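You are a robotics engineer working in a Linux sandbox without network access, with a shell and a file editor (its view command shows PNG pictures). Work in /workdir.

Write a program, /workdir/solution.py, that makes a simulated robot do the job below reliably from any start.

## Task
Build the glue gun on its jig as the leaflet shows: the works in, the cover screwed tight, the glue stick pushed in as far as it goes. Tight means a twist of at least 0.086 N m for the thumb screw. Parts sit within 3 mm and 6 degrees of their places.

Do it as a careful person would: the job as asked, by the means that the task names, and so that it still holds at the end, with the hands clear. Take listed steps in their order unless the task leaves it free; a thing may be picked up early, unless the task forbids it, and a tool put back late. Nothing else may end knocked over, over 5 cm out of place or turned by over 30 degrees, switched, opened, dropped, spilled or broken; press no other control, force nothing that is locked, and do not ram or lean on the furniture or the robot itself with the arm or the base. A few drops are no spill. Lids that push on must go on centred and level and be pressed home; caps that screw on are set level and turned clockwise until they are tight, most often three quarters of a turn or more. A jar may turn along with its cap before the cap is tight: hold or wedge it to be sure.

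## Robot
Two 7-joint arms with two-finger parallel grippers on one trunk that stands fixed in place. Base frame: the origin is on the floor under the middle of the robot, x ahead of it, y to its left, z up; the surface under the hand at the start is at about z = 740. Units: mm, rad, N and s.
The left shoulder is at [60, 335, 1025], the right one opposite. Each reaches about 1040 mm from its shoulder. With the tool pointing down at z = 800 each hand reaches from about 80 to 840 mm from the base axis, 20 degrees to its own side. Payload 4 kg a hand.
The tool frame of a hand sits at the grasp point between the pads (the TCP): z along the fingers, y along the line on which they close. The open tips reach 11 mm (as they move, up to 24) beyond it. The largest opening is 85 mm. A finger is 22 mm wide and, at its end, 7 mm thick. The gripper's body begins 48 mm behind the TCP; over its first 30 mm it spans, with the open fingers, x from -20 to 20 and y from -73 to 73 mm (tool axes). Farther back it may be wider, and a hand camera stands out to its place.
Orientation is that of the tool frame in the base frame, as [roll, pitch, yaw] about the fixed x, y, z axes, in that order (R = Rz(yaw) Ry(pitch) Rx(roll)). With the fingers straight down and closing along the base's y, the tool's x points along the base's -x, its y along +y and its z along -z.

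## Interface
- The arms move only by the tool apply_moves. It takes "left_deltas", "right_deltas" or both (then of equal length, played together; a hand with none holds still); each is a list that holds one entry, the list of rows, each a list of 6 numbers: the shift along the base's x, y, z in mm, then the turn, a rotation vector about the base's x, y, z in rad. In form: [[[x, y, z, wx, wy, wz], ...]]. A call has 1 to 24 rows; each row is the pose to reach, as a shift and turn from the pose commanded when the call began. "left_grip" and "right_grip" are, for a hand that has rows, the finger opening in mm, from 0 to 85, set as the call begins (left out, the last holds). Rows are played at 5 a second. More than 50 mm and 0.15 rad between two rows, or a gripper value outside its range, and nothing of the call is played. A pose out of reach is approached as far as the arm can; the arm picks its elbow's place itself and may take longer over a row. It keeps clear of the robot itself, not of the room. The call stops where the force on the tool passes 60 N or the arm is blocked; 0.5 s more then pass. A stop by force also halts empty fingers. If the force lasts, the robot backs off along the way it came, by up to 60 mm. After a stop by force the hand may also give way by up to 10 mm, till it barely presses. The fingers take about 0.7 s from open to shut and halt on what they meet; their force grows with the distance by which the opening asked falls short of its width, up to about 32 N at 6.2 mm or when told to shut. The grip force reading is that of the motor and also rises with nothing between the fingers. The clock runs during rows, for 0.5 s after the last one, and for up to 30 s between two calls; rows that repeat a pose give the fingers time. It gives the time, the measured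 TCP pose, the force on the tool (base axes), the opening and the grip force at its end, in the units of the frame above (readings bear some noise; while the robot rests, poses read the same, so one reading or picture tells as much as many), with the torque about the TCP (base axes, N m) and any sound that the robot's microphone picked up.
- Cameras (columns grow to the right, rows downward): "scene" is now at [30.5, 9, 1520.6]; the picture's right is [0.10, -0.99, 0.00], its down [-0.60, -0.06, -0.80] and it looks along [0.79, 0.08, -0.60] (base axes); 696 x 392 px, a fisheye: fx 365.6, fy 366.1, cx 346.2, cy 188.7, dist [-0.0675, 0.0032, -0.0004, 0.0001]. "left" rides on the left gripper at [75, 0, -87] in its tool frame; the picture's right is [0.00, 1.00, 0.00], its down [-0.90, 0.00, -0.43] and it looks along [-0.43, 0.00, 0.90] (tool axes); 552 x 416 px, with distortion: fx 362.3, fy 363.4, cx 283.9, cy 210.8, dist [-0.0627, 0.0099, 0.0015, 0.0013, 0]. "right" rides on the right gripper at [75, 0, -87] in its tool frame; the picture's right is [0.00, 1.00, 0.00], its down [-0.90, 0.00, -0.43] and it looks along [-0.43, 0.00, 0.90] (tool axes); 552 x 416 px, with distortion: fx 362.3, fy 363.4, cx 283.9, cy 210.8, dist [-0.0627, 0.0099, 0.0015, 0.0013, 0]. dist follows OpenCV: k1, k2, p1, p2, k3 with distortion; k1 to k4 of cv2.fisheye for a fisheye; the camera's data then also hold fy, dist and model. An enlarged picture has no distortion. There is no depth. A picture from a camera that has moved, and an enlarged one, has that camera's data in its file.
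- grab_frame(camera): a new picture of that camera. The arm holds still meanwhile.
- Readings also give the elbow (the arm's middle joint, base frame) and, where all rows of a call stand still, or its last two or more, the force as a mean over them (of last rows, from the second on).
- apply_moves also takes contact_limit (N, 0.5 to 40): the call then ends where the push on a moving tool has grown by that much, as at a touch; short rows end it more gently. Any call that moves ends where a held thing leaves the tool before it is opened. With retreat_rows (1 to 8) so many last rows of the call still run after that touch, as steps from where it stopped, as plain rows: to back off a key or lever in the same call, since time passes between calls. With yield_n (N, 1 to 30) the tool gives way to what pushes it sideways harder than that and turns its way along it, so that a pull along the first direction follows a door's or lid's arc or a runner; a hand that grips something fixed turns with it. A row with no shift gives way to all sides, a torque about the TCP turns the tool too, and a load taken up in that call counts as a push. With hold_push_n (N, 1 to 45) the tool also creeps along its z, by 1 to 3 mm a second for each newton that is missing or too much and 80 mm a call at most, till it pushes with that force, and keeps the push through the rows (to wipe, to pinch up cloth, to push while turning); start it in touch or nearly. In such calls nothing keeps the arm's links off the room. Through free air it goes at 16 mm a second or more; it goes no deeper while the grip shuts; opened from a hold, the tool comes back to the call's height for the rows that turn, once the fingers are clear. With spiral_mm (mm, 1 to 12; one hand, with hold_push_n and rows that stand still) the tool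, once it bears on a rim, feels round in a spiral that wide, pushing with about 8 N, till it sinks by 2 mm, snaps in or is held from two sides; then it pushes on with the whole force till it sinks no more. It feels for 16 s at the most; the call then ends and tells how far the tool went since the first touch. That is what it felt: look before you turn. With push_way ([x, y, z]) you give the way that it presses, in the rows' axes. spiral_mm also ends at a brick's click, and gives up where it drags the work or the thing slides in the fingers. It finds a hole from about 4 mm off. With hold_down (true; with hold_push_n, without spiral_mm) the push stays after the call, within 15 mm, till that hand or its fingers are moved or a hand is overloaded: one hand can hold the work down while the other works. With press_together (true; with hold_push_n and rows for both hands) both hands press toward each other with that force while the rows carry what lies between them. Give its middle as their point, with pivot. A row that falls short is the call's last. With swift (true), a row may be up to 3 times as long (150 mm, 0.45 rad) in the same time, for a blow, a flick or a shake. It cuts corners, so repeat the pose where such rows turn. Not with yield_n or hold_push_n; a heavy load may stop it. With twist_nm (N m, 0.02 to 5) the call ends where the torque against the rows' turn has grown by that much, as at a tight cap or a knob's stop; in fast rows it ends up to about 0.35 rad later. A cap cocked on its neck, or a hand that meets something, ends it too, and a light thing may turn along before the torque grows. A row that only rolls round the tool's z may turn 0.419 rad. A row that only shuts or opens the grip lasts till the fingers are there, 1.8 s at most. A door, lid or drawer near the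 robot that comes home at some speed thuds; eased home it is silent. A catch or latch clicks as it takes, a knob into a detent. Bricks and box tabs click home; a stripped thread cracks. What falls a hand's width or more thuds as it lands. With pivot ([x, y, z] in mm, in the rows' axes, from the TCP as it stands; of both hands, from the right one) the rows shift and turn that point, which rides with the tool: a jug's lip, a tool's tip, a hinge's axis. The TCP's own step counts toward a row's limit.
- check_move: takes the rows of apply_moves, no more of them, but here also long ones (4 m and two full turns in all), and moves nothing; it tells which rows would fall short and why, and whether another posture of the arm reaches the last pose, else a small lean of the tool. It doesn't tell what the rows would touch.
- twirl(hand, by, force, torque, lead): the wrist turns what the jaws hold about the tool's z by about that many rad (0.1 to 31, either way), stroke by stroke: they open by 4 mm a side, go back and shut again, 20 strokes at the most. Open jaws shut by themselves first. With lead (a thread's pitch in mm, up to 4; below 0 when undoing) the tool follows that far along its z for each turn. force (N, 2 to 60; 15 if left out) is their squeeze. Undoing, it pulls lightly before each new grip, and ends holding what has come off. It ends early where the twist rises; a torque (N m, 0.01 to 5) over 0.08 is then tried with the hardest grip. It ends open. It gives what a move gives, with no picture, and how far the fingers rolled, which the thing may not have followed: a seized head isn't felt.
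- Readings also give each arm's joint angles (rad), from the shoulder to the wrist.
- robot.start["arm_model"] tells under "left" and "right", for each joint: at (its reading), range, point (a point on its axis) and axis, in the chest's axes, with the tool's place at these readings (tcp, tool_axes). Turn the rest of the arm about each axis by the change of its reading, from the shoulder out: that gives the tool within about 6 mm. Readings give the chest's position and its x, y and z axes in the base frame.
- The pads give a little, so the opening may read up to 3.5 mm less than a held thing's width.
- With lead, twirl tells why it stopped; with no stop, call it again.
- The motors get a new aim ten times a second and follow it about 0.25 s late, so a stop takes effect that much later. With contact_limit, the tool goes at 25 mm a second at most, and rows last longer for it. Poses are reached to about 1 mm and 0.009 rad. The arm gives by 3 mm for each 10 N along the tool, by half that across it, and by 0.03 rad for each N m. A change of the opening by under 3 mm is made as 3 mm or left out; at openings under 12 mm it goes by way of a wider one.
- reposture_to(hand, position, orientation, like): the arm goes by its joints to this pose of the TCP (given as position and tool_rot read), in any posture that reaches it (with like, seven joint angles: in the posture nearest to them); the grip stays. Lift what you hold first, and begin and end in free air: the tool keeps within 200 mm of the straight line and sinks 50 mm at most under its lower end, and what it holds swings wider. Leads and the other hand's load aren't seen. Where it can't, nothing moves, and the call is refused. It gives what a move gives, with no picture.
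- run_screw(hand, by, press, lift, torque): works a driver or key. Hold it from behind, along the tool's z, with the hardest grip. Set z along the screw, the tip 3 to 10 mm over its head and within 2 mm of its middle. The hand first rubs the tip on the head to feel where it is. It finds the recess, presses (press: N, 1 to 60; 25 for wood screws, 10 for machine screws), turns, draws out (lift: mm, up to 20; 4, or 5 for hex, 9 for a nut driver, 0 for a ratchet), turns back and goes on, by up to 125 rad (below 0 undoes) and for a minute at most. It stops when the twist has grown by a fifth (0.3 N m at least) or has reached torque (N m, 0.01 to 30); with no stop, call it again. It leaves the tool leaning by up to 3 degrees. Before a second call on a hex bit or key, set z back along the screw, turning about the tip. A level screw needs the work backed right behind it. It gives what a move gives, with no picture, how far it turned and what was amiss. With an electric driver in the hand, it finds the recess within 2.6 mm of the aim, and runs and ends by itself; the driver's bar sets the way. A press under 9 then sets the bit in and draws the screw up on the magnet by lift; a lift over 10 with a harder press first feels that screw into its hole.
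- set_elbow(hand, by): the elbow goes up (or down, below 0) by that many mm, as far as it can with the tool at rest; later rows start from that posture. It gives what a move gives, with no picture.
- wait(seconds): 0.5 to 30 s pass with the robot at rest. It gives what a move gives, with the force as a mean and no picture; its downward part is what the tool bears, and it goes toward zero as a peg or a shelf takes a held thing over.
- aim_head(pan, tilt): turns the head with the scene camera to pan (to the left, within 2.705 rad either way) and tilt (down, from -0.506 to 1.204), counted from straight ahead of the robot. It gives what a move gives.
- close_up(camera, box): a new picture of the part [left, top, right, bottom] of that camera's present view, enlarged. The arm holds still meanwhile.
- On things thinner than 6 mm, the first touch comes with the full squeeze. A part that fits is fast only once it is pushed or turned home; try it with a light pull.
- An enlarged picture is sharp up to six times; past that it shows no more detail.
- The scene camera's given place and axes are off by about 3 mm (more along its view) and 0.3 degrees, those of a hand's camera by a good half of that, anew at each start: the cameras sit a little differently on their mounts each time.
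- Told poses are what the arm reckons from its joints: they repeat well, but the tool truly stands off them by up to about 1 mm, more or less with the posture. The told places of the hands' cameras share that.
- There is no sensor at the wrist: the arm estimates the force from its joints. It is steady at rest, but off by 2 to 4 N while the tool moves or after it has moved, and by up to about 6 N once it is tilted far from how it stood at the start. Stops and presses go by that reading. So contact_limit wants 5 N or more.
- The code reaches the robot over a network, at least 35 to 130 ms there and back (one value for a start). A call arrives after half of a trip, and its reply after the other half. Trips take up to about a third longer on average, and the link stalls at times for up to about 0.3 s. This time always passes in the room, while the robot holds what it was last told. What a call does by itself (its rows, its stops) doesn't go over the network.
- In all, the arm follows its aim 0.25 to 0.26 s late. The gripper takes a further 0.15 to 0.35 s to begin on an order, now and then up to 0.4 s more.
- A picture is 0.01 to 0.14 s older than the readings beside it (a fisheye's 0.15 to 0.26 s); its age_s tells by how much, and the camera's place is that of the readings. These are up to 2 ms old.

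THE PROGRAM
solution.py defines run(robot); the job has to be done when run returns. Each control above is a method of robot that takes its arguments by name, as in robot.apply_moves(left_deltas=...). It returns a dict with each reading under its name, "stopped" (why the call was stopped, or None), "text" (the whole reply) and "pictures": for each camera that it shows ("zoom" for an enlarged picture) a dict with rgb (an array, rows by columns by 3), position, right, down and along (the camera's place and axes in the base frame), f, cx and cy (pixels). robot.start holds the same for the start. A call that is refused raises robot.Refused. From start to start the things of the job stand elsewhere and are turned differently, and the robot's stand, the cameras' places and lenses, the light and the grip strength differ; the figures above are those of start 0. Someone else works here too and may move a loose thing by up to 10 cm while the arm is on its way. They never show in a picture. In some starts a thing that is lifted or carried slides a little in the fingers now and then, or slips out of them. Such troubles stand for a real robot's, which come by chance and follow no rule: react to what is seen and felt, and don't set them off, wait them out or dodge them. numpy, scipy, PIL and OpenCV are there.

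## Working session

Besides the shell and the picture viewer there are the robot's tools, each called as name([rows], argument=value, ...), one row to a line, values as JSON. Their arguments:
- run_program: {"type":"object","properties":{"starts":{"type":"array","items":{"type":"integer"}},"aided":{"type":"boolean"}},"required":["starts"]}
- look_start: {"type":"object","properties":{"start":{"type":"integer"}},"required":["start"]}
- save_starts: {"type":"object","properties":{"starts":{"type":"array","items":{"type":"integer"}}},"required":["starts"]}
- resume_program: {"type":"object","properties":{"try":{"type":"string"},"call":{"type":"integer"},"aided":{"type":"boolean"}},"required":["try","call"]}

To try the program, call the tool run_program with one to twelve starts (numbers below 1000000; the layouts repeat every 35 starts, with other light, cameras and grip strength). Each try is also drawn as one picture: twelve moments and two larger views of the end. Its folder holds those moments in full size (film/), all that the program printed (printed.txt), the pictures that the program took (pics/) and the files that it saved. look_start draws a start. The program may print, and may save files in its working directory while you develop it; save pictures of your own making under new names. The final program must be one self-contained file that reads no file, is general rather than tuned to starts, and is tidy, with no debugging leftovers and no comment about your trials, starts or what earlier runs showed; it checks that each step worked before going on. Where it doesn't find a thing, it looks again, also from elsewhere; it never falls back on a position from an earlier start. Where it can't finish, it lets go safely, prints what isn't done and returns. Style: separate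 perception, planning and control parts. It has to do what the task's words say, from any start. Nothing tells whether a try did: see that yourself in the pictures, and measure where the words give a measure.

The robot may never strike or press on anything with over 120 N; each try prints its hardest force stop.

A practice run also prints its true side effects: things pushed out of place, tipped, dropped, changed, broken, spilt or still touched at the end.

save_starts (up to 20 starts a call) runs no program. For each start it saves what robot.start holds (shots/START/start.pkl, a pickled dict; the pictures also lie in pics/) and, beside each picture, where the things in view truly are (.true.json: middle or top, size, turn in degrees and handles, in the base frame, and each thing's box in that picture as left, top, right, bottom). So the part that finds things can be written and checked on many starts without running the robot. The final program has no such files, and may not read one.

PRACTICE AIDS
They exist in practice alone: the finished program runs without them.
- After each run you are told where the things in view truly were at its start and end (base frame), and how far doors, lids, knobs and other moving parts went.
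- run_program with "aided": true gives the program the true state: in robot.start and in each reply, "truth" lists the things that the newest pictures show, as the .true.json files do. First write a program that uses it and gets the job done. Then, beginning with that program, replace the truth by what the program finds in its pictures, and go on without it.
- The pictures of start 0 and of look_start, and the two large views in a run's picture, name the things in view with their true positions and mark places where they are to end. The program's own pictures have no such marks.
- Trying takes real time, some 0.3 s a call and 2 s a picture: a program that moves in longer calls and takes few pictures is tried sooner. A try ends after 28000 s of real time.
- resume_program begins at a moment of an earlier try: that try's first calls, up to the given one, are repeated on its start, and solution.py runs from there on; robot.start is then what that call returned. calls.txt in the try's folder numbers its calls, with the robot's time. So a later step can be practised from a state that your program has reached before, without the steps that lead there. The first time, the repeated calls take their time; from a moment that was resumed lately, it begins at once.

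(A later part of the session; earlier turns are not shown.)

```bash
cd /workdir && cp tmp/ends.png tmp/ends067.png && python dev/ends.py 064 && cp tmp/ends.png tmp/ends064.png && cat dev/ends.py && diff -r old/src_063 src | head -400
```

```text
import sys,glob,cv2,numpy as np
ds=sorted(glob.glob('/workdir/runs/%s_start*'%sys.argv[1]),key=lambda d:int(d.split('start')[-1]))
tiles=[]
for d in ds:
    im=cv2.imread(sorted(glob.glob(d+'/film/*.png'))[-1]); h,w=im.shape[:2]
    t=cv2.resize(im[int(h*.30):int(h*.72),int(w*.28):int(w*.74)],(520,270),interpolation=cv2.INTER_CUBIC)
    cv2.putText(t,d.split('start')[-1],(5,20),0,.7,(0,0,255),2); tiles.append(t)
while len(tiles)%3: tiles.append(tiles[0]*0)
cv2.imwrite('/workdir/tmp/ends.png',np.vstack([np.hstack(tiles[i:i+3]) for i in range(0,len(tiles),3)]))
diff -r old/src_063/20_models.py src/20_models.py
65c65
< def cover_shape():
---
> def cover_shape(depth):
70c70
<     solids = [prism(OUTLINE[piece], WALL_TOP - COVER_TOP, 0, "yellow", 1.0) for piece in PIECES]
---
>     solids = [prism(OUTLINE[piece], -depth, 0, "yellow", 1.0) for piece in PIECES]
215c215
<         Kind("cover", cover_shape(), [np.eye(4)], [Z],
---
>         Kind("cover", cover_shape(COVER_TOP - WALL_TOP), [np.eye(4)], [Z],
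227c227
< LARGE = (*FIXTURES, "cover")
---
> LARGE, SHELLS = (*FIXTURES, "cover"), ("cover", "gun")
240c240,241
<            "cover": Entry(1.1, 5.3, 10.0, 0.5, 1.3), "screw": Entry(0.5, 5.4, 9.0, 0.7, 2.1)}
---
>            "cover": Entry(1.1, 5.3, 10.0, 0.5, 1.3), "screw": Entry(0.5, 5.4, 9.0, 0.7, 2.1),
>            "gun": Entry(2.5, 10.5, 13.0, 0.8, 5.0)}
246a248,258
> 
> 
> @lru_cache(maxsize=None)
> def whole_gun(shut):
>     """The gun as one thing, in the frame of its uppermost half."""
>     body = cover_shape(COVER_TOP) if shut else KINDS["housing"].shape
>     base = shift(z=-COVER_TOP * shut)
>     trigger = [Solid(*np.split(apply(base @ seat_of("trigger"), s.corners), 2), s.radius, s.colour)
>                for s in KINDS["trigger"].shape.solids]
>     return Kind("gun", Shape(body.solids + trigger, body.marks, 2.0),
>                 grips=[Grip(base @ shift(-18, -10, 8), 64, (4, 5), 5.0)])
diff -r old/src_063/40_survey.py src/40_survey.py
79c79
<         return np.hypot(y, z) < 5 and abs(x) < 100
---
>         return np.hypot(y, z) < 6.5 and abs(x) < 100
89a90,106
>     @contextmanager
>     def gun_as_one(self):
>         """Treat the housing and what is fitted to it as one loose thing for a while."""
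>         gun, before = Thing("gun", whole_gun(self["cover"].placed)), self.uppermost.pose
>         fitted = {thing: thing.pose for thing in self.known() if thing.placed}
>         self.things["gun"], gun.pose = gun, before
>         for thing in fitted:
>             thing.pose = None
>         try:
>             yield gun
>         finally:
>             del self.things["gun"]
>             for thing, T in fitted.items():
>                 thing.pose = T
>             if gun.pose is not None:
>                 self.move(self.uppermost, level_at(gun.pose, before[2, 3]))
> 
328c345
<     glossy = kind.name == "cover" or kind.name == "screw" and world.uppermost in around
---
>     glossy = kind.name in SHELLS or kind.name == "screw" and world.uppermost in around
379a397,414
> 
> 
> def measure_droop(cover, stick, hand, view):
>     """The pose of the held stick from a side view of it and the gun.
> 
>     The hand's own camera cannot tell whether the stick has swung up or down between the pads.
>     """
>     shape, pads = stick.shape, apply(hand, (0, 0, tip_depth(0) - 6))
>     view.pose = cover.pose @ inverse(refine(cover.kind, cover.pose, [view], 9, 1.5, 1)) @ view.pose
>     cues, results = [Cues(view, stick.centre, 1.2)], []
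>     for angle in np.arange(-8, 8.1, 0.8):
>         T = fit(shape, turn_about(pads, hand[:3, 1], angle) @ stick.pose, [view],
>                 (0.5, 0.2, 1, 1e-3, 0.01, 1e-3), NEAR_REACHES[1:], axes=hand[:3, :3])
>         results.append((evidence(shape, T, [view])[0] * colour_share(shape, T, cues, ()), T))
>     share, T = max(results, key=lambda result: result[0])
>     swung = np.linalg.norm(apply(T, shape.corners) - apply(stick.pose, shape.corners), axis=1)
>     stick.quality = share, apply(T, (-75 * X, 75 * X)) - apply(stick.pose, (-75 * X, 75 * X)), T  # DBG
>     return T if share > 0.3 and swung.max() > 2.2 else stick.pose
diff -r old/src_063/70_job.py src/70_job.py
117c117
<         if part.name == "stick" and world.uppermost.overlaps(part.shape, part.pose):
---
>         if part.name == "stick" and world.threaded(part.pose):
124c124
<         anchor = world["jig"] if part.name == "cover" else world.uppermost
---
>         anchor = world["jig"] if part.name in SHELLS else world.uppermost
143,146c143,151
<     def gauge_gun(self):
<         """Measure anew where the gun lies."""
<         gun = self.world.uppermost
<         remeasure_anchor(self.world, gun, gun.centre, self.views_of(gun.centre, 250, 130))
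---
>     def locate_gun(self, gun):
>         """Measure the gun as a whole; it may have been dragged across its jig."""
>         if not self.inspect(gun):
>             self.park(*self.arms.values())
>             middle = self.world.middle
>             wide = Cues(self.head.look(middle, 420), middle, 4.0)
>             find_large(gun, JIG_TOP, [middle], 200, [], self.world, wide, self.head.look)
>             if gun.pose is None or not self.inspect(gun):
>                 raise Stuck("the gun is nowhere to be seen")
179c184
<         self.part = self.in_hand = self.width = None
---
>         self.part = self.in_hand = self.width = self.first_rise = None
235c240
<         self.part, self.arm.load = None, np.zeros((0, 3))
---
>         self.part, self.first_rise, self.arm.load = None, None, np.zeros((0, 3))
249,250c254,255
<         The cover hovers to one side, as it would hide the housing.
<         Returns the goal as corrected, or None if the part cannot be brought there.
---
>         The cover or the gun hovers to one side, as it would hide its anchor. Returns the goal as
>         corrected, or None if the part cannot be brought there or has lifted the anchor.
253c258
<         aside = 70 * SIGNS[arm.side] * Y * bool(anchor and part.name == "cover")
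---
>         aside = 70 * SIGNS[arm.side] * Y * bool(anchor and part.name in SHELLS)
262c267,270
<             remeasure_anchor(self.world, anchor, point, [view])
---
>             rise = remeasure_anchor(self.world, anchor, point, [view])
>             self.first_rise = rise if self.first_rise is None else self.first_rise
>             if anchor.placed and rise < self.first_rise - 2.2:
>                 return None
343c351
<             if self.carry(start):
---
>             if self.line_up(start):
350a359,367
>     def line_up(self, start):
>         """Bring the held stick into line with the gun's bore; returns whether it got there."""
>         stick, cover = self.part, self.world["cover"]
>         if not self.carry(start):
>             return False
>         view = self.bench.head.look(apply(cover.pose, (90, -40, 0)), 160)
>         self.note_grip(inverse(self.arm.pose) @ measure_droop(cover, stick, self.arm.pose, view))
>         return self.carry(start)
> 
513a531,532
>                 if transfer.final:
>                     self.seat_gun()
515a535,552
>     def seat_gun(self):
>         """See that the gun lies between the pegs of its jig, and put it back if it does not."""
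>         bench, jig, shunned = self.bench, self.world["jig"], {side: [] for side in SIGNS}
>         with self.world.gun_as_one() as gun:
>             for _ in range(6):
>                 bench.locate_gun(gun)
>                 seat = gun.kind.resting(jig.pose, JIG_TOP)
>                 off = apply(gun.pose, gun.shape.corners) - apply(seat, gun.shape.corners)
>                 gun.off = np.linalg.norm(off[:, :2], axis=1).max(), off[:, 2].min(), off[:, 2].max(); log("  OFF", gun.off)  # DBG
>                 if np.linalg.norm(off[:, :2], axis=1).max() < 8 and off[:, 2].max() < 5:
>                     return
>                 print("The gun has come out of its jig; putting it back.")
>                 transfer = plan_transfer(gun.kind, gun.pose, Place([seat], jig), [],
>                                          bench.ground(gun), bench.arm.side, shunned)
>                 if transfer and not (self.hands.pick(gun, transfer) and self.hands.put(transfer)):
>                     shunned[transfer.side].append(transfer.start @ transfer.grasp)
>         raise Stuck("the gun does not go back into its jig")
> 
610c647
< 
---
>         self.seat_gun()
635a673
>         yield "the last check of the gun in its jig", self.seat_gun
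657c695
<             self.trouble_with(self.bench.gauge_gun)
---
>             self.trouble_with(self.seat_gun)
```

View /workdir/tmp/ends067.png

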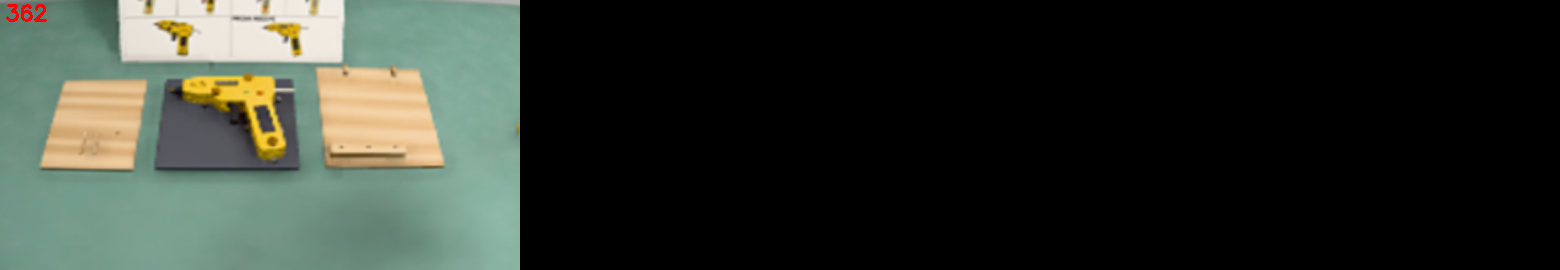

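View /workdir/tmp/ends064.png

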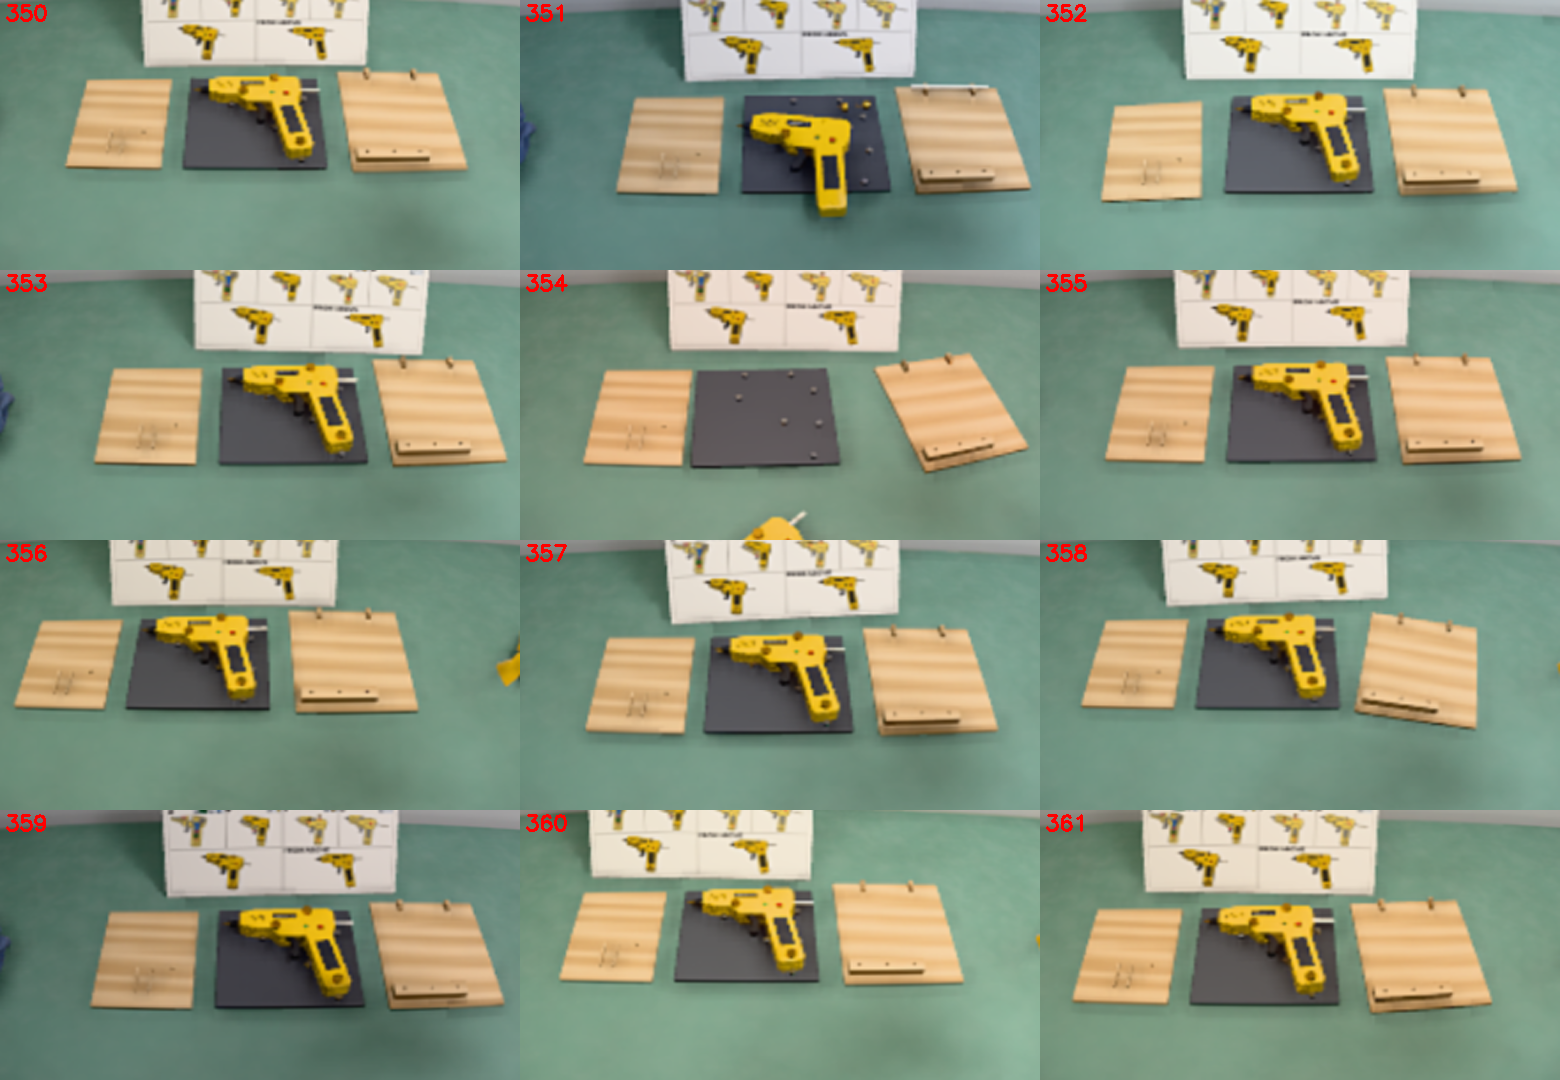

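```bash
cd /workdir && cat src/70_job.py | sed -n 1,470p
```

```text
# ======================================================================================
# The job: looking
# ======================================================================================


class Stuck(Exception):
    """A step that cannot be done."""


class Bench:
    """The robot at its table: brings arms out and home, and looks for things."""

    def __init__(self, robot):
        self.robot, self.world = robot, World()
        self.arms = {side: Arm(robot, side) for side in SIGNS}
        self.arm, self.head = self.arms["left"], None

    def ground(self, *left_out):
        return Ground(self.world, *left_out)

    def park(self, *arms):
        for arm in arms:
            if gap(arm.pose, arm.home)[0] > 10:
                arm.travel(arm.home, self.ground())

    def other(self):
        """The arm that is not at work."""
        return next(arm for arm in self.arms.values() if arm is not self.arm)

    def use(self, side):
        """The arm of a side, with the other one out of its way."""
        self.arm = self.arms[side]
        self.park(self.other())
        return self.arm

    def prepare(self):
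        """Calibrate the cameras and find everything."""
        self.park(*self.arms.values())
        for arm in self.arms.values():
            for aside in (0, 120, 240):
                if aside:
                    arm.travel(moved(arm.home, -aside * SIGNS[arm.side] * Y), self.ground())
                if arm.calibrate() > 0.55:
                    break
            self.park(arm)
        self.head, housing = Head(self.robot), self.world["housing"]
        self.find_large_things()
        rough = housing.centre
        T = refine(housing.kind, housing.pose, self.views_of(rough, 230, 115), 13, 1.5, 0.3)
        housing.pose, housing.placed = level_at(T, JIG_TOP), True
        self.head.correction = shift(*housing.centre - rough)
        for thing in self.world.known(housing):
            thing.pose = self.head.correction @ thing.pose
        self.world["jig"].pose = housing.pose
        for side, arm in self.arms.items():
            sign = SIGNS[side]
            arm.home[1, 3] = sign * min(sign * arm.home[1, 3], sign * self.world.middle[1] + 420)
        self.park(*self.arms.values())
        self.find_small_things()

    def find_large_things(self):
        world = self.world
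        things = [world[name] for name in LARGE if name != "jig"]
        for thing in things:
            thing.pose = thing.pose if thing.placed else None
        world.clutter = []
        for middle, radius in (((620, 0), 560), ((680, 150), 420), ((680, -150), 420)):
            wide = self.head.look(np.r_[middle, JIG_TOP], radius)
            find_fixtures(world, wide, self.head.look)
            world.clutter = world.clutter or find_clutter(world, wide)
            if all(thing.pose is not None for thing in things):
                return
        missing = [thing.name for thing in things if thing.pose is None]
        if missing != ["cover"]:
            raise Stuck("found no " + ", no ".join(missing))

    def find_small_things(self):
        world = self.world
        loose = [t for t in world.things.values() if not t.placed and t.name not in LARGE]
        rows = ([self.head.look(world.middle + (x, y, 0), 160) for y in range(-450, 451, 150)]
                for x in (-40, -290, 150))
        find_parts(world, loose, rows)

    def survey(self, _):
        """Find all loose things anew with the head camera."""
        self.park(*self.arms.values())
        self.find_large_things()
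        self.find_small_things()

    def scan(self, part):
        """Search the table for a part with the hand cameras."""
        spots = itertools.product((360, 180, 0, -180, -360), (50, -110, -250))
        find_parts(self.world, [part], (self.views_of(self.world.middle + (x, y, 0), 290, 150, 1)
                                        for y, x in spots))

    def views_of(self, point, distance, radius, count=2, axis=0 * Z):
        """Pictures of a point that one hand takes from different sides."""
        ground = self.ground()
        costs = {side: plan_view(side, arm.aim, point, distance, [], ground)[1]
                 - 2 * (arm is self.arm) for side, arm in self.arms.items()}
        arm, views, eyes = self.use(min(costs, key=costs.get)), [], []
        for _ in range(count + 2):
            goal, cost = plan_view(arm.side, arm.aim, point, distance, eyes, ground, axis)
            if len(views) < count and np.isfinite(cost):
                eyes.append(apply(goal, CAMERA))
                arm.travel(goal, ground, 85)
                view = arm.look(point, radius)
                view.pose = moved(view.pose, Z * np.median(arm.height_errors))
                views += [view] * bool(view.off_centre(point) < 0.3)
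        return views

    def inspect(self, part):
        """Measure a part and what lies around it from near by; returns whether it is there."""
        world, spot, rise = self.world, part.centre, None
        if part.name == "stick" and world.threaded(part.pose):
            spot = apply(world["housing"].pose, (105, 0, BORE))
        distance, radius = (230, 115) if part.shape.reach > 60 else (180, 55)
        axis = part.pose[:3, 0] * (part.name == "stick")
        views = self.views_of(spot, distance, radius, axis=axis)
        if not views:
            return False
        anchor = world["jig"] if part.name in SHELLS else world.uppermost
        if anchor in world.near(spot, 40):
            rise = remeasure_anchor(world, anchor, spot, views)
        T = measure_part(world, part, views)
        if T is None:
            return False
        part.pose, part.sure = T, True
        for thing in world.known(part):
            guessed = not (thing.sure or thing.placed or thing.name in FIXTURES)
            if guessed and thing.overlaps(part.shape, T):
                thing.pose = None
        flat = lying_flat(world, part) if rise is None else None
        if flat is not None:
            part.pose, rise = flat, apply(flat, part.shape.centre)[2] - part.centre[2]
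        if rise is not None:
            self.arm.height_errors.append(np.median(self.arm.height_errors) + rise)
        remeasure_around(world, part, views)
        return True

    def locate_gun(self, gun):
        """Measure the gun as a whole; it may have been dragged across its jig."""
        if not self.inspect(gun):
            self.park(*self.arms.values())
            middle = self.world.middle
            wide = Cues(self.head.look(middle, 420), middle, 4.0)
            find_large(gun, JIG_TOP, [middle], 200, [], self.world, wide, self.head.look)
            if gun.pose is None or not self.inspect(gun):
                raise Stuck("the gun is nowhere to be seen")

    def locate(self, part):
        """Measure a part where it was last seen, or else search for it.

        A stick inside the gun shows too little of itself for a search, so it is looked for there.
        """
        if part.pose is not None and self.inspect(part):
            return
        hidden = [self.world["housing"].pose @ stick_at(STICK_HOME)] * (part.name == "stick")
        for search in (self.survey, self.scan) * 2:
            part.pose = None
            search(part)
            for guess in hidden + part.guesses[:3]:
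                part.pose, part.sure = guess, False
                if self.inspect(part):
                    return
        part.pose = None
        raise Stuck(f"the {part.name} is nowhere to be seen")


# ======================================================================================
# The job: handling
# ======================================================================================

HOVER = 30.0


class Handler:
    """Picks parts up, puts them in or down, and works on them."""

    def __init__(self, bench):
        self.bench, self.world = bench, bench.world
        self.part = self.in_hand = self.width = self.first_rise = None

    @property
    def arm(self):
        return self.bench.arm

    def straddle(self, part, transfer):
        """Bring the open fingers round a part; returns its pose in the hand if that worked."""
        arm, shape = self.bench.use(transfer.side), part.shape
        T, others = transfer.start, self.world.blockers(part, part.centre)
        above = moved(backed(T @ transfer.grasp, 12), 23 * Z)
        if not arm.travel(above, self.bench.ground(), transfer.opening):
            return None
        view = arm.look(apply(T @ transfer.grasp, 15 * Z), min(25 + shape.reach, 90))
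        T = fit(shape, T, [view], (1, 1, 0.3, 0.01, 0.01, 1 / shape.reach), NEAR_REACHES, others)
        part.quality = evidence(shape, T, [view], others), gap(T, transfer.start)  # DBG
        if evidence(shape, T, [view], others)[0] < 0.3:
            return None
        hand = T @ transfer.grasp
        arm.feel(line(arm.aim, backed(hand, 12), 5) + line(backed(hand, 12), hand, 3), 9)
        x, _, z = apply(inverse(hand), arm.pose[:3, 3])
        if np.hypot(x, z) < 2.5:
            return shift(-x, 0, -z) @ inverse(transfer.grasp)
        self.arm.withdraw()
        return None

    def pick(self, part, transfer):
        """Grip a part and lift it; returns whether it came along."""
        in_hand = self.straddle(part, transfer)
        if in_hand is not None:
            width = self.arm.jaws(0)
            rough = transfer.end is None
            if abs(width - transfer.width) < 1.5 or rough and width > 3:
                self.part, self.width = part, round(width, 0) if rough else transfer.width
                self.note_grip(in_hand)
                self.arm.move(moved(self.arm.aim, 25 * Z), 8)
                if self.holds():
                    return True
            self.release(transfer.opening)
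        part.sure = False
        return False

    def note_grip(self, in_hand):
        self.in_hand, self.arm.load = in_hand, apply(in_hand, self.part.shape.corners)

    def holds(self):
        """Whether the part is still between the fingers; if so, its pose is brought up to date."""
        there = abs(self.arm.width - self.width) < 3
        if there:
            self.part.pose = self.arm.pose @ self.in_hand
        return there

    def release(self, opening):
        if self.part and not self.holds():
            print(f"The {self.part.name} has slipped out of the fingers; looking for it.")
        self.arm.jaws(opening)
        self.part, self.first_rise, self.arm.load = None, None, np.zeros((0, 3))
        self.arm.withdraw()

    def hand_for(self, T):
        """The hand pose that brings the held part to T."""
        return T @ inverse(self.in_hand)

    def carry(self, T):
        """Take the held part to T; returns whether it got there."""
        return self.arm.travel(self.hand_for(T), self.bench.ground(self.part)) and self.holds()

    def sight(self, anchor, goal, doubt):
        """Hover over a goal, and measure the held part and its anchor in the same picture.

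        The cover or the gun hovers to one side, as it would hide its anchor. Returns the goal as
        corrected, or None if the part cannot be brought there or has lifted the anchor.
        """
        arm, part = self.arm, self.part
        aside = 70 * SIGNS[arm.side] * Y * bool(anchor and part.name in SHELLS)
        if not self.carry(moved(goal, HOVER * Z + aside)):
            return None
        point = apply(arm.pose, 15 * Z) - 0.4 * HOVER * Z
        view = arm.look(point, min(30 + part.shape.reach, 90))
        part.pose = measure_held(part, arm.pose, view, doubt)
        self.note_grip(inverse(arm.pose) @ part.pose)
        if anchor:
            tie = inverse(anchor.pose) @ goal
            rise = remeasure_anchor(self.world, anchor, point, [view])
            self.first_rise = rise if self.first_rise is None else self.first_rise
            if anchor.placed and rise < self.first_rise - 2.2:
                return None
            goal = anchor.pose @ tie
        hand = self.hand_for(goal)[None]
        ground = self.bench.ground(part)
        cost = (ground.cramp(moved(hand, 2 * Z), self.width, self.width + 1)
                + ground.strain(arm.side, moved(hand, 20 * Z) @ shift(z=8)))
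        return goal if np.isfinite(cost).all() else None

    def lower(self, T, beyond):
        """Lower the held part until it touches or is beyond T; returns how far above T it is."""
        arm, hand = self.arm, self.hand_for(T)
        arm.touch(pose(arm.aim[:3, :3], np.r_[arm.aim[:2, 3], hand[2, 3] - beyond]), 9)
        return arm.pose[2, 3] - hand[2, 3]

    def wiggle(self, pivot):
        """Feel around with the part barely pressed down, so that it can drop in."""
        arm, degrees = self.arm, min(3, 120 / self.part.shape.reach)
        base = moved(arm.aim, Z * (arm.pose[2, 3] - arm.aim[2, 3] - 0.5))
        offsets = [turn_about(pivot, Z, degrees * k) for k in (0, 0.5, -0.5, 1, -1)]
        offsets += [shift(*point) for point in circle(0 * Z, Z, 2.6, 8)] + [np.eye(4)]
        arm.follow([offset @ base for offset in offsets for _ in range(2)])

    def insert(self, goal, slack):
        """Lower the held part into its opening, trying spot after spot; returns if it went in."""
        arm, hand, name = self.arm, self.hand_for(goal), self.part.kind.name
        entry, level = ENTRIES[name], HOVER - 4
        search = Search(apply(hand, CAMERA) - goal[:3, 3], entry)
        for _ in range(9):
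            arm.move(moved(hand, search.next_aim() + level * Z), 10)
            tried, height = (arm.pose - hand)[:3, 3] * (1, 1, 0), self.lower(goal, 2)
            if entry.inside - 1 < height < entry.caught and name != "screw" and self.holds():
                self.wiggle(goal[:3, 3])
                height = self.lower(goal, 2)
            if height <= entry.inside + slack or not self.holds():
                break
            search.missed(tried, height < entry.caught)
            level = max(entry.free, height + 2.5)
            arm.move(moved(arm.aim, Z * (hand[2, 3] + level - arm.aim[2, 3])), 5)
        return height <= entry.inside + slack

    def put(self, transfer):
        """Put the held part where the transfer ends; returns whether it found its way there."""
        arm, goal = self.arm, transfer.end
        for attempt in range(3):
            goal = self.sight(transfer.anchor, goal, attempt > 0)
            if goal is None:
                break
            if not transfer.anchor:
                arm.move(moved(self.hand_for(goal), (HOVER - 4) * Z))
                self.lower(goal, 0.5)
            there = not transfer.anchor or self.insert(goal, 0.5 * attempt)
            if not self.holds():
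                break
            if there:
                arm.ease(Z)
                self.release(opening_for(self.width, True))
                return True
        self.lay_down()
        return False

    @contextmanager
    def jig_held(self):
        """Hold the jig down with the free hand, so that a push on the gun does not slide it."""
        bench, helper, gun = self.bench, self.bench.other(), self.world["housing"].pose
        ground = bench.ground(self.part)
        _, hand = plan_press(apply(gun, JIG_HOLD), ground, [helper.side], gun[:3, 0])
        arrived = helper.travel(moved(hand, 10 * Z), ground, 0)
        if arrived and helper.touch(moved(hand, -8 * Z), 8, 2):
            helper.bear_down(25)
        try:
            yield
        finally:
            helper.withdraw()
            bench.park(helper)

    def feed(self, transfer):
        """Thread the held stick into the rear of the gun; returns whether it went in."""
        housing, aloft = self.world["housing"], shift(-105, 0, 6)
        tie = inverse(housing.pose) @ transfer.end
        if self.sight(self.world["cover"], housing.pose @ aloft @ tie, True) is not None:
            start, way = housing.pose @ tie, -housing.pose[:3, 0]
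            if self.line_up(start):
                with self.jig_held():
                    if self.thread(self.hand_for(start), way):
                        self.drive(moved(self.hand_for(start), (STICK_OUT - STICK_HOME) * way), way)
                        return True
        self.lay_down()
        return False

    def line_up(self, start):
        """Bring the held stick into line with the gun's bore; returns whether it got there."""
        stick, cover = self.part, self.world["cover"]
        if not self.carry(start):
            return False
        view = self.bench.head.look(apply(cover.pose, (90, -40, 0)), 160)
        self.note_grip(inverse(self.arm.pose) @ measure_droop(cover, stick, self.arm.pose, view))
        return self.carry(start)

    def thread(self, hand, way):
        """Feel for the opening with the stick's tip, and push it through the guide."""
        arm = self.arm
        for offset in (0 * Z, *circle(0 * Z, way, 4.4, 6), *circle(0 * Z, way, 9, 8)):
            start, depth = moved(hand, offset), np.inf
            arm.move(start, 6)
            for force in (10, 18, 26):
                if depth > STICK_OUT - GUIDE_MOUTH and self.holds():
                    arm.touch(moved(start, (50 + force) * way), force, 3)
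                    depth = (arm.pose - start)[:3, 3] @ way
                    if depth > 45 and self.holds():
                        return True
            if not self.holds():
                break
            arm.move(start, 6)
        return False

    def drive(self, home, way):
        """Push the held stick on until it stops, the hand then being at home, and let it go."""
        arm = self.arm
        arm.move(moved(home, way * (way @ (arm.aim - home)[:3, 3])), 2)
        for force in (13, 18, 24, 30) if self.holds() else ():
            before = arm.pose
            arm.touch(moved(home, (10 + force) * way), force, 3 if force < 15 else 2)
            short = way @ (home - arm.pose)[:3, 3]
            if not self.holds() or short < -4 or short < 3 and gap(arm.pose, before)[0] < 1.5:
                break
        arm.ease(way)
        self.release(opening_for(self.width, True))

    def push_stick(self, stick, transfer):
        """Grip the stick where it juts out of the gun, and push it further in."""
        in_hand = self.straddle(stick, transfer)
        if in_hand is not None:
            with self.jig_held():
                self.arm.jaws(0)
                self.part, self.width, self.in_hand = stick, transfer.width, in_hand
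                self.drive(self.hand_for(transfer.end), -self.world["housing"].pose[:3, 0])

    def lay_down(self):
        """Set whatever the hand holds down on a free spot, the same way up."""
        part = self.part
        if self.holds():
            T = plan_rest(self.world, part, self.arm.side, self.in_hand, self.width)
            self.carry(moved(T, HOVER * Z))
        if self.holds():
            self.lower(T, 8)
        if not self.holds():
            T = self.arm.pose @ self.in_hand
            below = Relief(self.world.bodies(part), 0.0).under(apply(T, part.shape.points))
            part.pose = part.kind.resting(T, np.percentile(below, 80))
        part.sure = False
        self.release(self.width + 15)

    def press(self, side, hand, force):
        """Press down with the shut fingers from a hand pose."""
        arm = self.bench.use(side)
        if arm.travel(moved(hand, 8 * Z), self.bench.ground(), 0):
            arm.touch(moved(hand, -30 * Z), force, 2)
            self.arm.withdraw()

    def swing(self, part, transfer):
        """Push a part that turns on a pin to where the transfer ends, between the open fingers."""
        if self.straddle(part, transfer) is not None:
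            self.arm.move(transfer.end @ transfer.grasp, 1.5)
            self.arm.withdraw()

    def stroke(self, point, first, degrees):
        """Turn a screw clockwise, let go and swing back; returns whether the fingers held it."""
        arm, upright = self.arm, first[2, 2] < -0.9999
        angles = np.linspace(0, degrees, int(np.ceil(degrees / (22 if upright else 8))) + 1)
        poses = [turn_about(point, Z, -angle) @ first for angle in angles]
        held = abs(arm.jaws(0) - 16) < 2 and not arm.follow(poses[1:]) and abs(arm.width - 16) < 2
        arm.jaws(25)
        return held and not arm.follow(poses[-2::-1] + [first])

    def turn_screw(self, screw, boss, count):
        """Give a screw count turns; returns whether it then stands still under a full grip."""
        world, ground = self.world, self.bench.ground(screw)
        cover = world["cover"]
        point = apply(cover.pose, (*boss, 0))
        strokes = plan_strokes(point, ground, self.arm.side)
        if strokes is None:
            raise Stuck(f"no hand can turn the {screw.name}")
        arm = self.bench.use(strokes.side)

        def look():
            view = arm.look(point + HEAD * Z, 42)
            remeasure_anchor(world, cover, point, [view])
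            return knurl_phase(view, apply(cover.pose, (*boss, HEAD)))

        if not arm.travel(moved(strokes.first, 20 * Z), self.bench.ground(), 25):
            return False
        look()
        first = moved(strokes.first, apply(cover.pose, (*boss, 0)) - point)
        point, phases = apply(cover.pose, (*boss, 0)), []
        arm.move(moved(first, 18 * Z))
        arm.touch(first, 9)
        sweeps = [strokes.sweep] * int(np.ceil(360 * count / strokes.sweep))
        arrived = gap(arm.pose, first)[0] < 2.5
        if arrived and arm.jaws(0) < 2:
            screw.pose = None
        elif arrived and all(self.stroke(point, first, sweep) for sweep in sweeps):
```

```bash
cd /workdir && cat src/70_job.py | sed -n 470,730p
```

```text
        elif arrived and all(self.stroke(point, first, sweep) for sweep in sweeps):
            screw.pose = world["housing"].pose @ screw_at(boss, 0)
            phases = [look() for _ in range(2) if self.stroke(point, first, 50)]
        self.arm.withdraw()
        return len(phases) == 2 and alike(*phases) > 0.5


# ======================================================================================
# The job: its steps
# ======================================================================================


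class Job:
    def __init__(self, robot):
        self.bench = Bench(robot)
        self.world, self.hands = self.bench.world, Handler(self.bench)

    @property
    def gun(self):
        return self.world["housing"].pose

    def error(self, part, place):
        """The shift and the turn (degrees) by which a part is off a place, in the gun's frame."""
        T = part.kind.nearest(inverse(self.gun) @ part.pose, place)
        return np.split(difference(T, place) * np.repeat([1, 180 / np.pi], 3), 2)

    def within(self, part, place, aside, above, degrees):
        offset, turned = self.error(part, place)
        return (np.hypot(*offset[:2]) < aside and offset[2] < above
                and np.linalg.norm(turned) < degrees)

    def bring(self, part, places, done, put=None, sides=tuple(SIGNS)):
        """Move a part to places in the gun's frame until done() holds; returns the tries made."""
        bench, shunned, misses = self.bench, {side: [] for side in SIGNS}, 0
        part.placed = False
        for tries in range(14):
            bench.locate(part)
            if done():
                part.placed = True
                return tries
            goal = Place([self.gun @ place for place in places], self.world.uppermost, sides)
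            ground, side = bench.ground(part), bench.arm.side
            proper = partial(plan_transfer, part.kind, part.pose, goal,
                             stages_for(self.world, part), ground, side, shunned)
            rough = partial(plan_scoop, part, ground, side, shunned)
            transfer = (proper() or rough()) if misses < 3 else (rough() or proper())
            misses %= 3
            if transfer is None:
                for thing in self.world.near(part.centre, part.shape.reach + 20, part):
                    if thing.swings:
                        bench.inspect(thing)
                part.pose = None if tries % 2 else part.pose
                part.sure = False
            elif not self.hands.pick(part, transfer):
                shunned[transfer.side].append(transfer.start @ transfer.grasp)
                part.pose = None if transfer.end is None else part.pose
                misses += 1
            elif transfer.end is None:
                self.hands.lay_down()
            elif not (put if put and transfer.final else self.hands.put)(transfer):
                shunned[transfer.side].append(transfer.end @ transfer.grasp)
                if transfer.final:
                    self.seat_gun()
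        raise Stuck(f"the {part.name} does not get to its place")

    def seat_gun(self):
        """See that the gun lies between the pegs of its jig, and put it back if it does not."""
        bench, jig, shunned = self.bench, self.world["jig"], {side: [] for side in SIGNS}
        with self.world.gun_as_one() as gun:
            for _ in range(6):
                bench.locate_gun(gun)
                seat = gun.kind.resting(jig.pose, JIG_TOP)
                off = apply(gun.pose, gun.shape.corners) - apply(seat, gun.shape.corners)
                gun.off = np.linalg.norm(off[:, :2], axis=1).max(), off[:, 2].min(), off[:, 2].max(); log("  OFF", gun.off)  # DBG
                if np.linalg.norm(off[:, :2], axis=1).max() < 8 and off[:, 2].max() < 5:
                    return
                print("The gun has come out of its jig; putting it back.")
                transfer = plan_transfer(gun.kind, gun.pose, Place([seat], jig), [],
                                         bench.ground(gun), bench.arm.side, shunned)
                if transfer and not (self.hands.pick(gun, transfer) and self.hands.put(transfer)):
                    shunned[transfer.side].append(transfer.start @ transfer.grasp)
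        raise Stuck("the gun does not go back into its jig")

    def fit_work(self, name):
        """Put one of the works into the housing; returns whether it had to be moved."""
        part, seat = self.world[name], seat_of(name)
        above, degrees = {"cell": (7, 10), "trigger": (1.8, 25)}.get(name, (1.6, 5))
        tries = self.bring(part, [shift(z=4.5 * (name == "cell")) @ seat],
                           lambda: self.within(part, seat, 2.2, above, degrees))
        if name == "cell":
            self.press_cell()
        if name == "trigger":
            self.align_trigger(3.5)
        return tries > 0

    def press_cell(self):
        cell, seat = self.world["cell"], seat_of("cell")
        for force in (22, 32, 40, 40, 40, None):
            if self.within(cell, seat, 2.2, 1.2, 2):
                return
            if force:
                T = cell.kind.nearest(cell.pose, self.gun @ seat)
                point = apply(T, (0, np.clip(600 * T[2, 1], -22, 22), 0)) + 9 * Z
                sides = self.bench.arm.side, self.bench.other().side
                side, hand = plan_press(point, self.bench.ground(cell), sides)
                self.hands.press(side, hand, force)
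                cell.pose = self.gun @ seat
                self.bench.locate(cell)
        raise Stuck("the cell does not go home")

    def align_trigger(self, tolerance):
        """Swing the trigger on its pin until it points as the leaflet shows."""
        bench, trigger, seat = self.bench, self.world["trigger"], seat_of("trigger")
        shunned = {side: [] for side in SIGNS}
        for attempt in range(8):
            angle = self.error(trigger, seat)[1][2]
            if abs(angle) < tolerance + 0.25 * attempt:
                return
            goal = turn_about(trigger.pose[:3, 3], Z, -angle - 2.2 * np.sign(angle)) @ trigger.pose
            transfer = plan_transfer(LEVER, trigger.pose, Place([goal]), [],
                                     bench.ground(trigger), bench.arm.side, shunned, True)
            if transfer:
                self.hands.swing(trigger, transfer)
                shunned[transfer.side].append(transfer.start @ transfer.grasp)
            bench.inspect(trigger)
        raise Stuck("the trigger stays askew")

    def check_works(self):
        for _ in range(4):
            if not any([self.fit_work(name) for name in WORKS]):
                return
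        raise Stuck("the works do not stay in their places")

    def fit_cover(self):
        bench, cover, seat = self.bench, self.world["cover"], shift(z=COVER_TOP)
        checked = False

        def make_ready():
            nonlocal checked
            bench.locate(cover)
            checked = np.linalg.norm(cover.centre - self.world["housing"].centre) > 160
            if checked:
                self.check_works()

        def put(transfer):
            if not checked:
                self.hands.lay_down()
            elif self.hands.put(transfer):
                return True
            make_ready()
            return False

        def seated():
            heights = apply(cover.pose, np.c_[BOSSES, np.zeros(3)])[:, 2] - JIG_TOP - COVER_TOP
            cover.heights = heights  # DBG
            return self.within(cover, seat, 4, 3, 3) and heights.max() < 1.5

        make_ready()
        self.bring(cover, [seat], seated, put)
        cover.pose = level_at(cover.pose, JIG_TOP + COVER_TOP)
        cover.placed = False
        self.world.move(self.world["housing"], cover.pose @ inverse(seat))
        cover.placed = True

    def fit_screw(self, screw, boss):
        seat, still = screw_at(boss, 0), False
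        for _ in range(8):
            self.bring(screw, [screw_at(boss, LET_GO)], lambda: self.within(screw, seat, 5, 12, 20))
            rise = self.error(screw, seat)[0][2]
            if still and rise < 2.5:
                return
            still = self.hands.turn_screw(screw, boss, np.clip(rise / PITCH + 0.6, 0.8, 7))
        raise Stuck(f"the {screw.name} does not get tight")

    def fit_stick(self):
        bench, stick, home = self.bench, self.world["stick"], stick_at(STICK_HOME)
        shunned, sides = {side: [] for side in SIGNS}, ["left" if self.gun[1, 0] > 0 else "right"]
        self.seat_gun()
        for _ in range(4):
            self.bring(stick, [stick_at(STICK_OUT), stick_at(20), home],
                       lambda: self.world.threaded(stick.pose), self.hands.feed, sides)
            if self.error(stick, home)[0][0] < 1.8:
                return
            transfer = plan_transfer(stick.kind, stick.pose, Place([self.gun @ home], None, sides),
                                     [], bench.ground(stick), bench.arm.side, shunned, True)
            if transfer:
                self.hands.push_stick(stick, transfer)
        raise Stuck("the stick does not go home")

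    def check_trigger(self):
        """Look at the trigger once more, as work on the gun can swing it on its pin."""
        if not any(self.bench.inspect(self.world["trigger"]) for _ in range(3)):
            raise Stuck("the trigger is not to be seen")
        self.align_trigger(2.5)

    def steps(self):
        yield "the survey of the table", self.bench.prepare
        for name in WORKS:
            yield "the " + name, partial(self.fit_work, name)
        yield "the cover", self.fit_cover
        for screw, boss in zip(self.world.screws, BOSSES):
            yield "the " + screw.name, partial(self.fit_screw, screw, boss)
        yield "the glue stick", self.fit_stick
        yield "the last check of the gun in its jig", self.seat_gun

    def trouble_with(self, action):
        """Carry out an action; returns what kept it from its end, if anything did."""
        try:
            action()
        except Exception as reason:
            return reason
        return None

    def let_go(self):
        if self.hands.part:
            self.hands.lay_down()
        self.bench.park(*self.bench.arms.values())

    def attempt(self, step):
        """Do a step, a second time after trouble; returns the trouble if that lasts."""
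        for _ in range(2):
            trouble = self.trouble_with(step)
            if not trouble:
                break
            self.trouble_with(self.let_go)
            self.trouble_with(self.seat_gun)
        return trouble

    def run(self):
        steps = list(self.steps())
        for done, (_, step) in enumerate(steps):
            trouble = self.attempt(step)
            if trouble:
                print(f"Stopped: {trouble}. Not done:", ", ".join(name for name, _ in steps[done:]))
                break
        trouble = self.world["cover"].placed and self.attempt(self.check_trigger)
        if trouble:
            print(f"Stopped: {trouble}. Not done: the last check of the trigger")
        self.trouble_with(self.let_go)


def run(robot):
    Job(robot).run()
```

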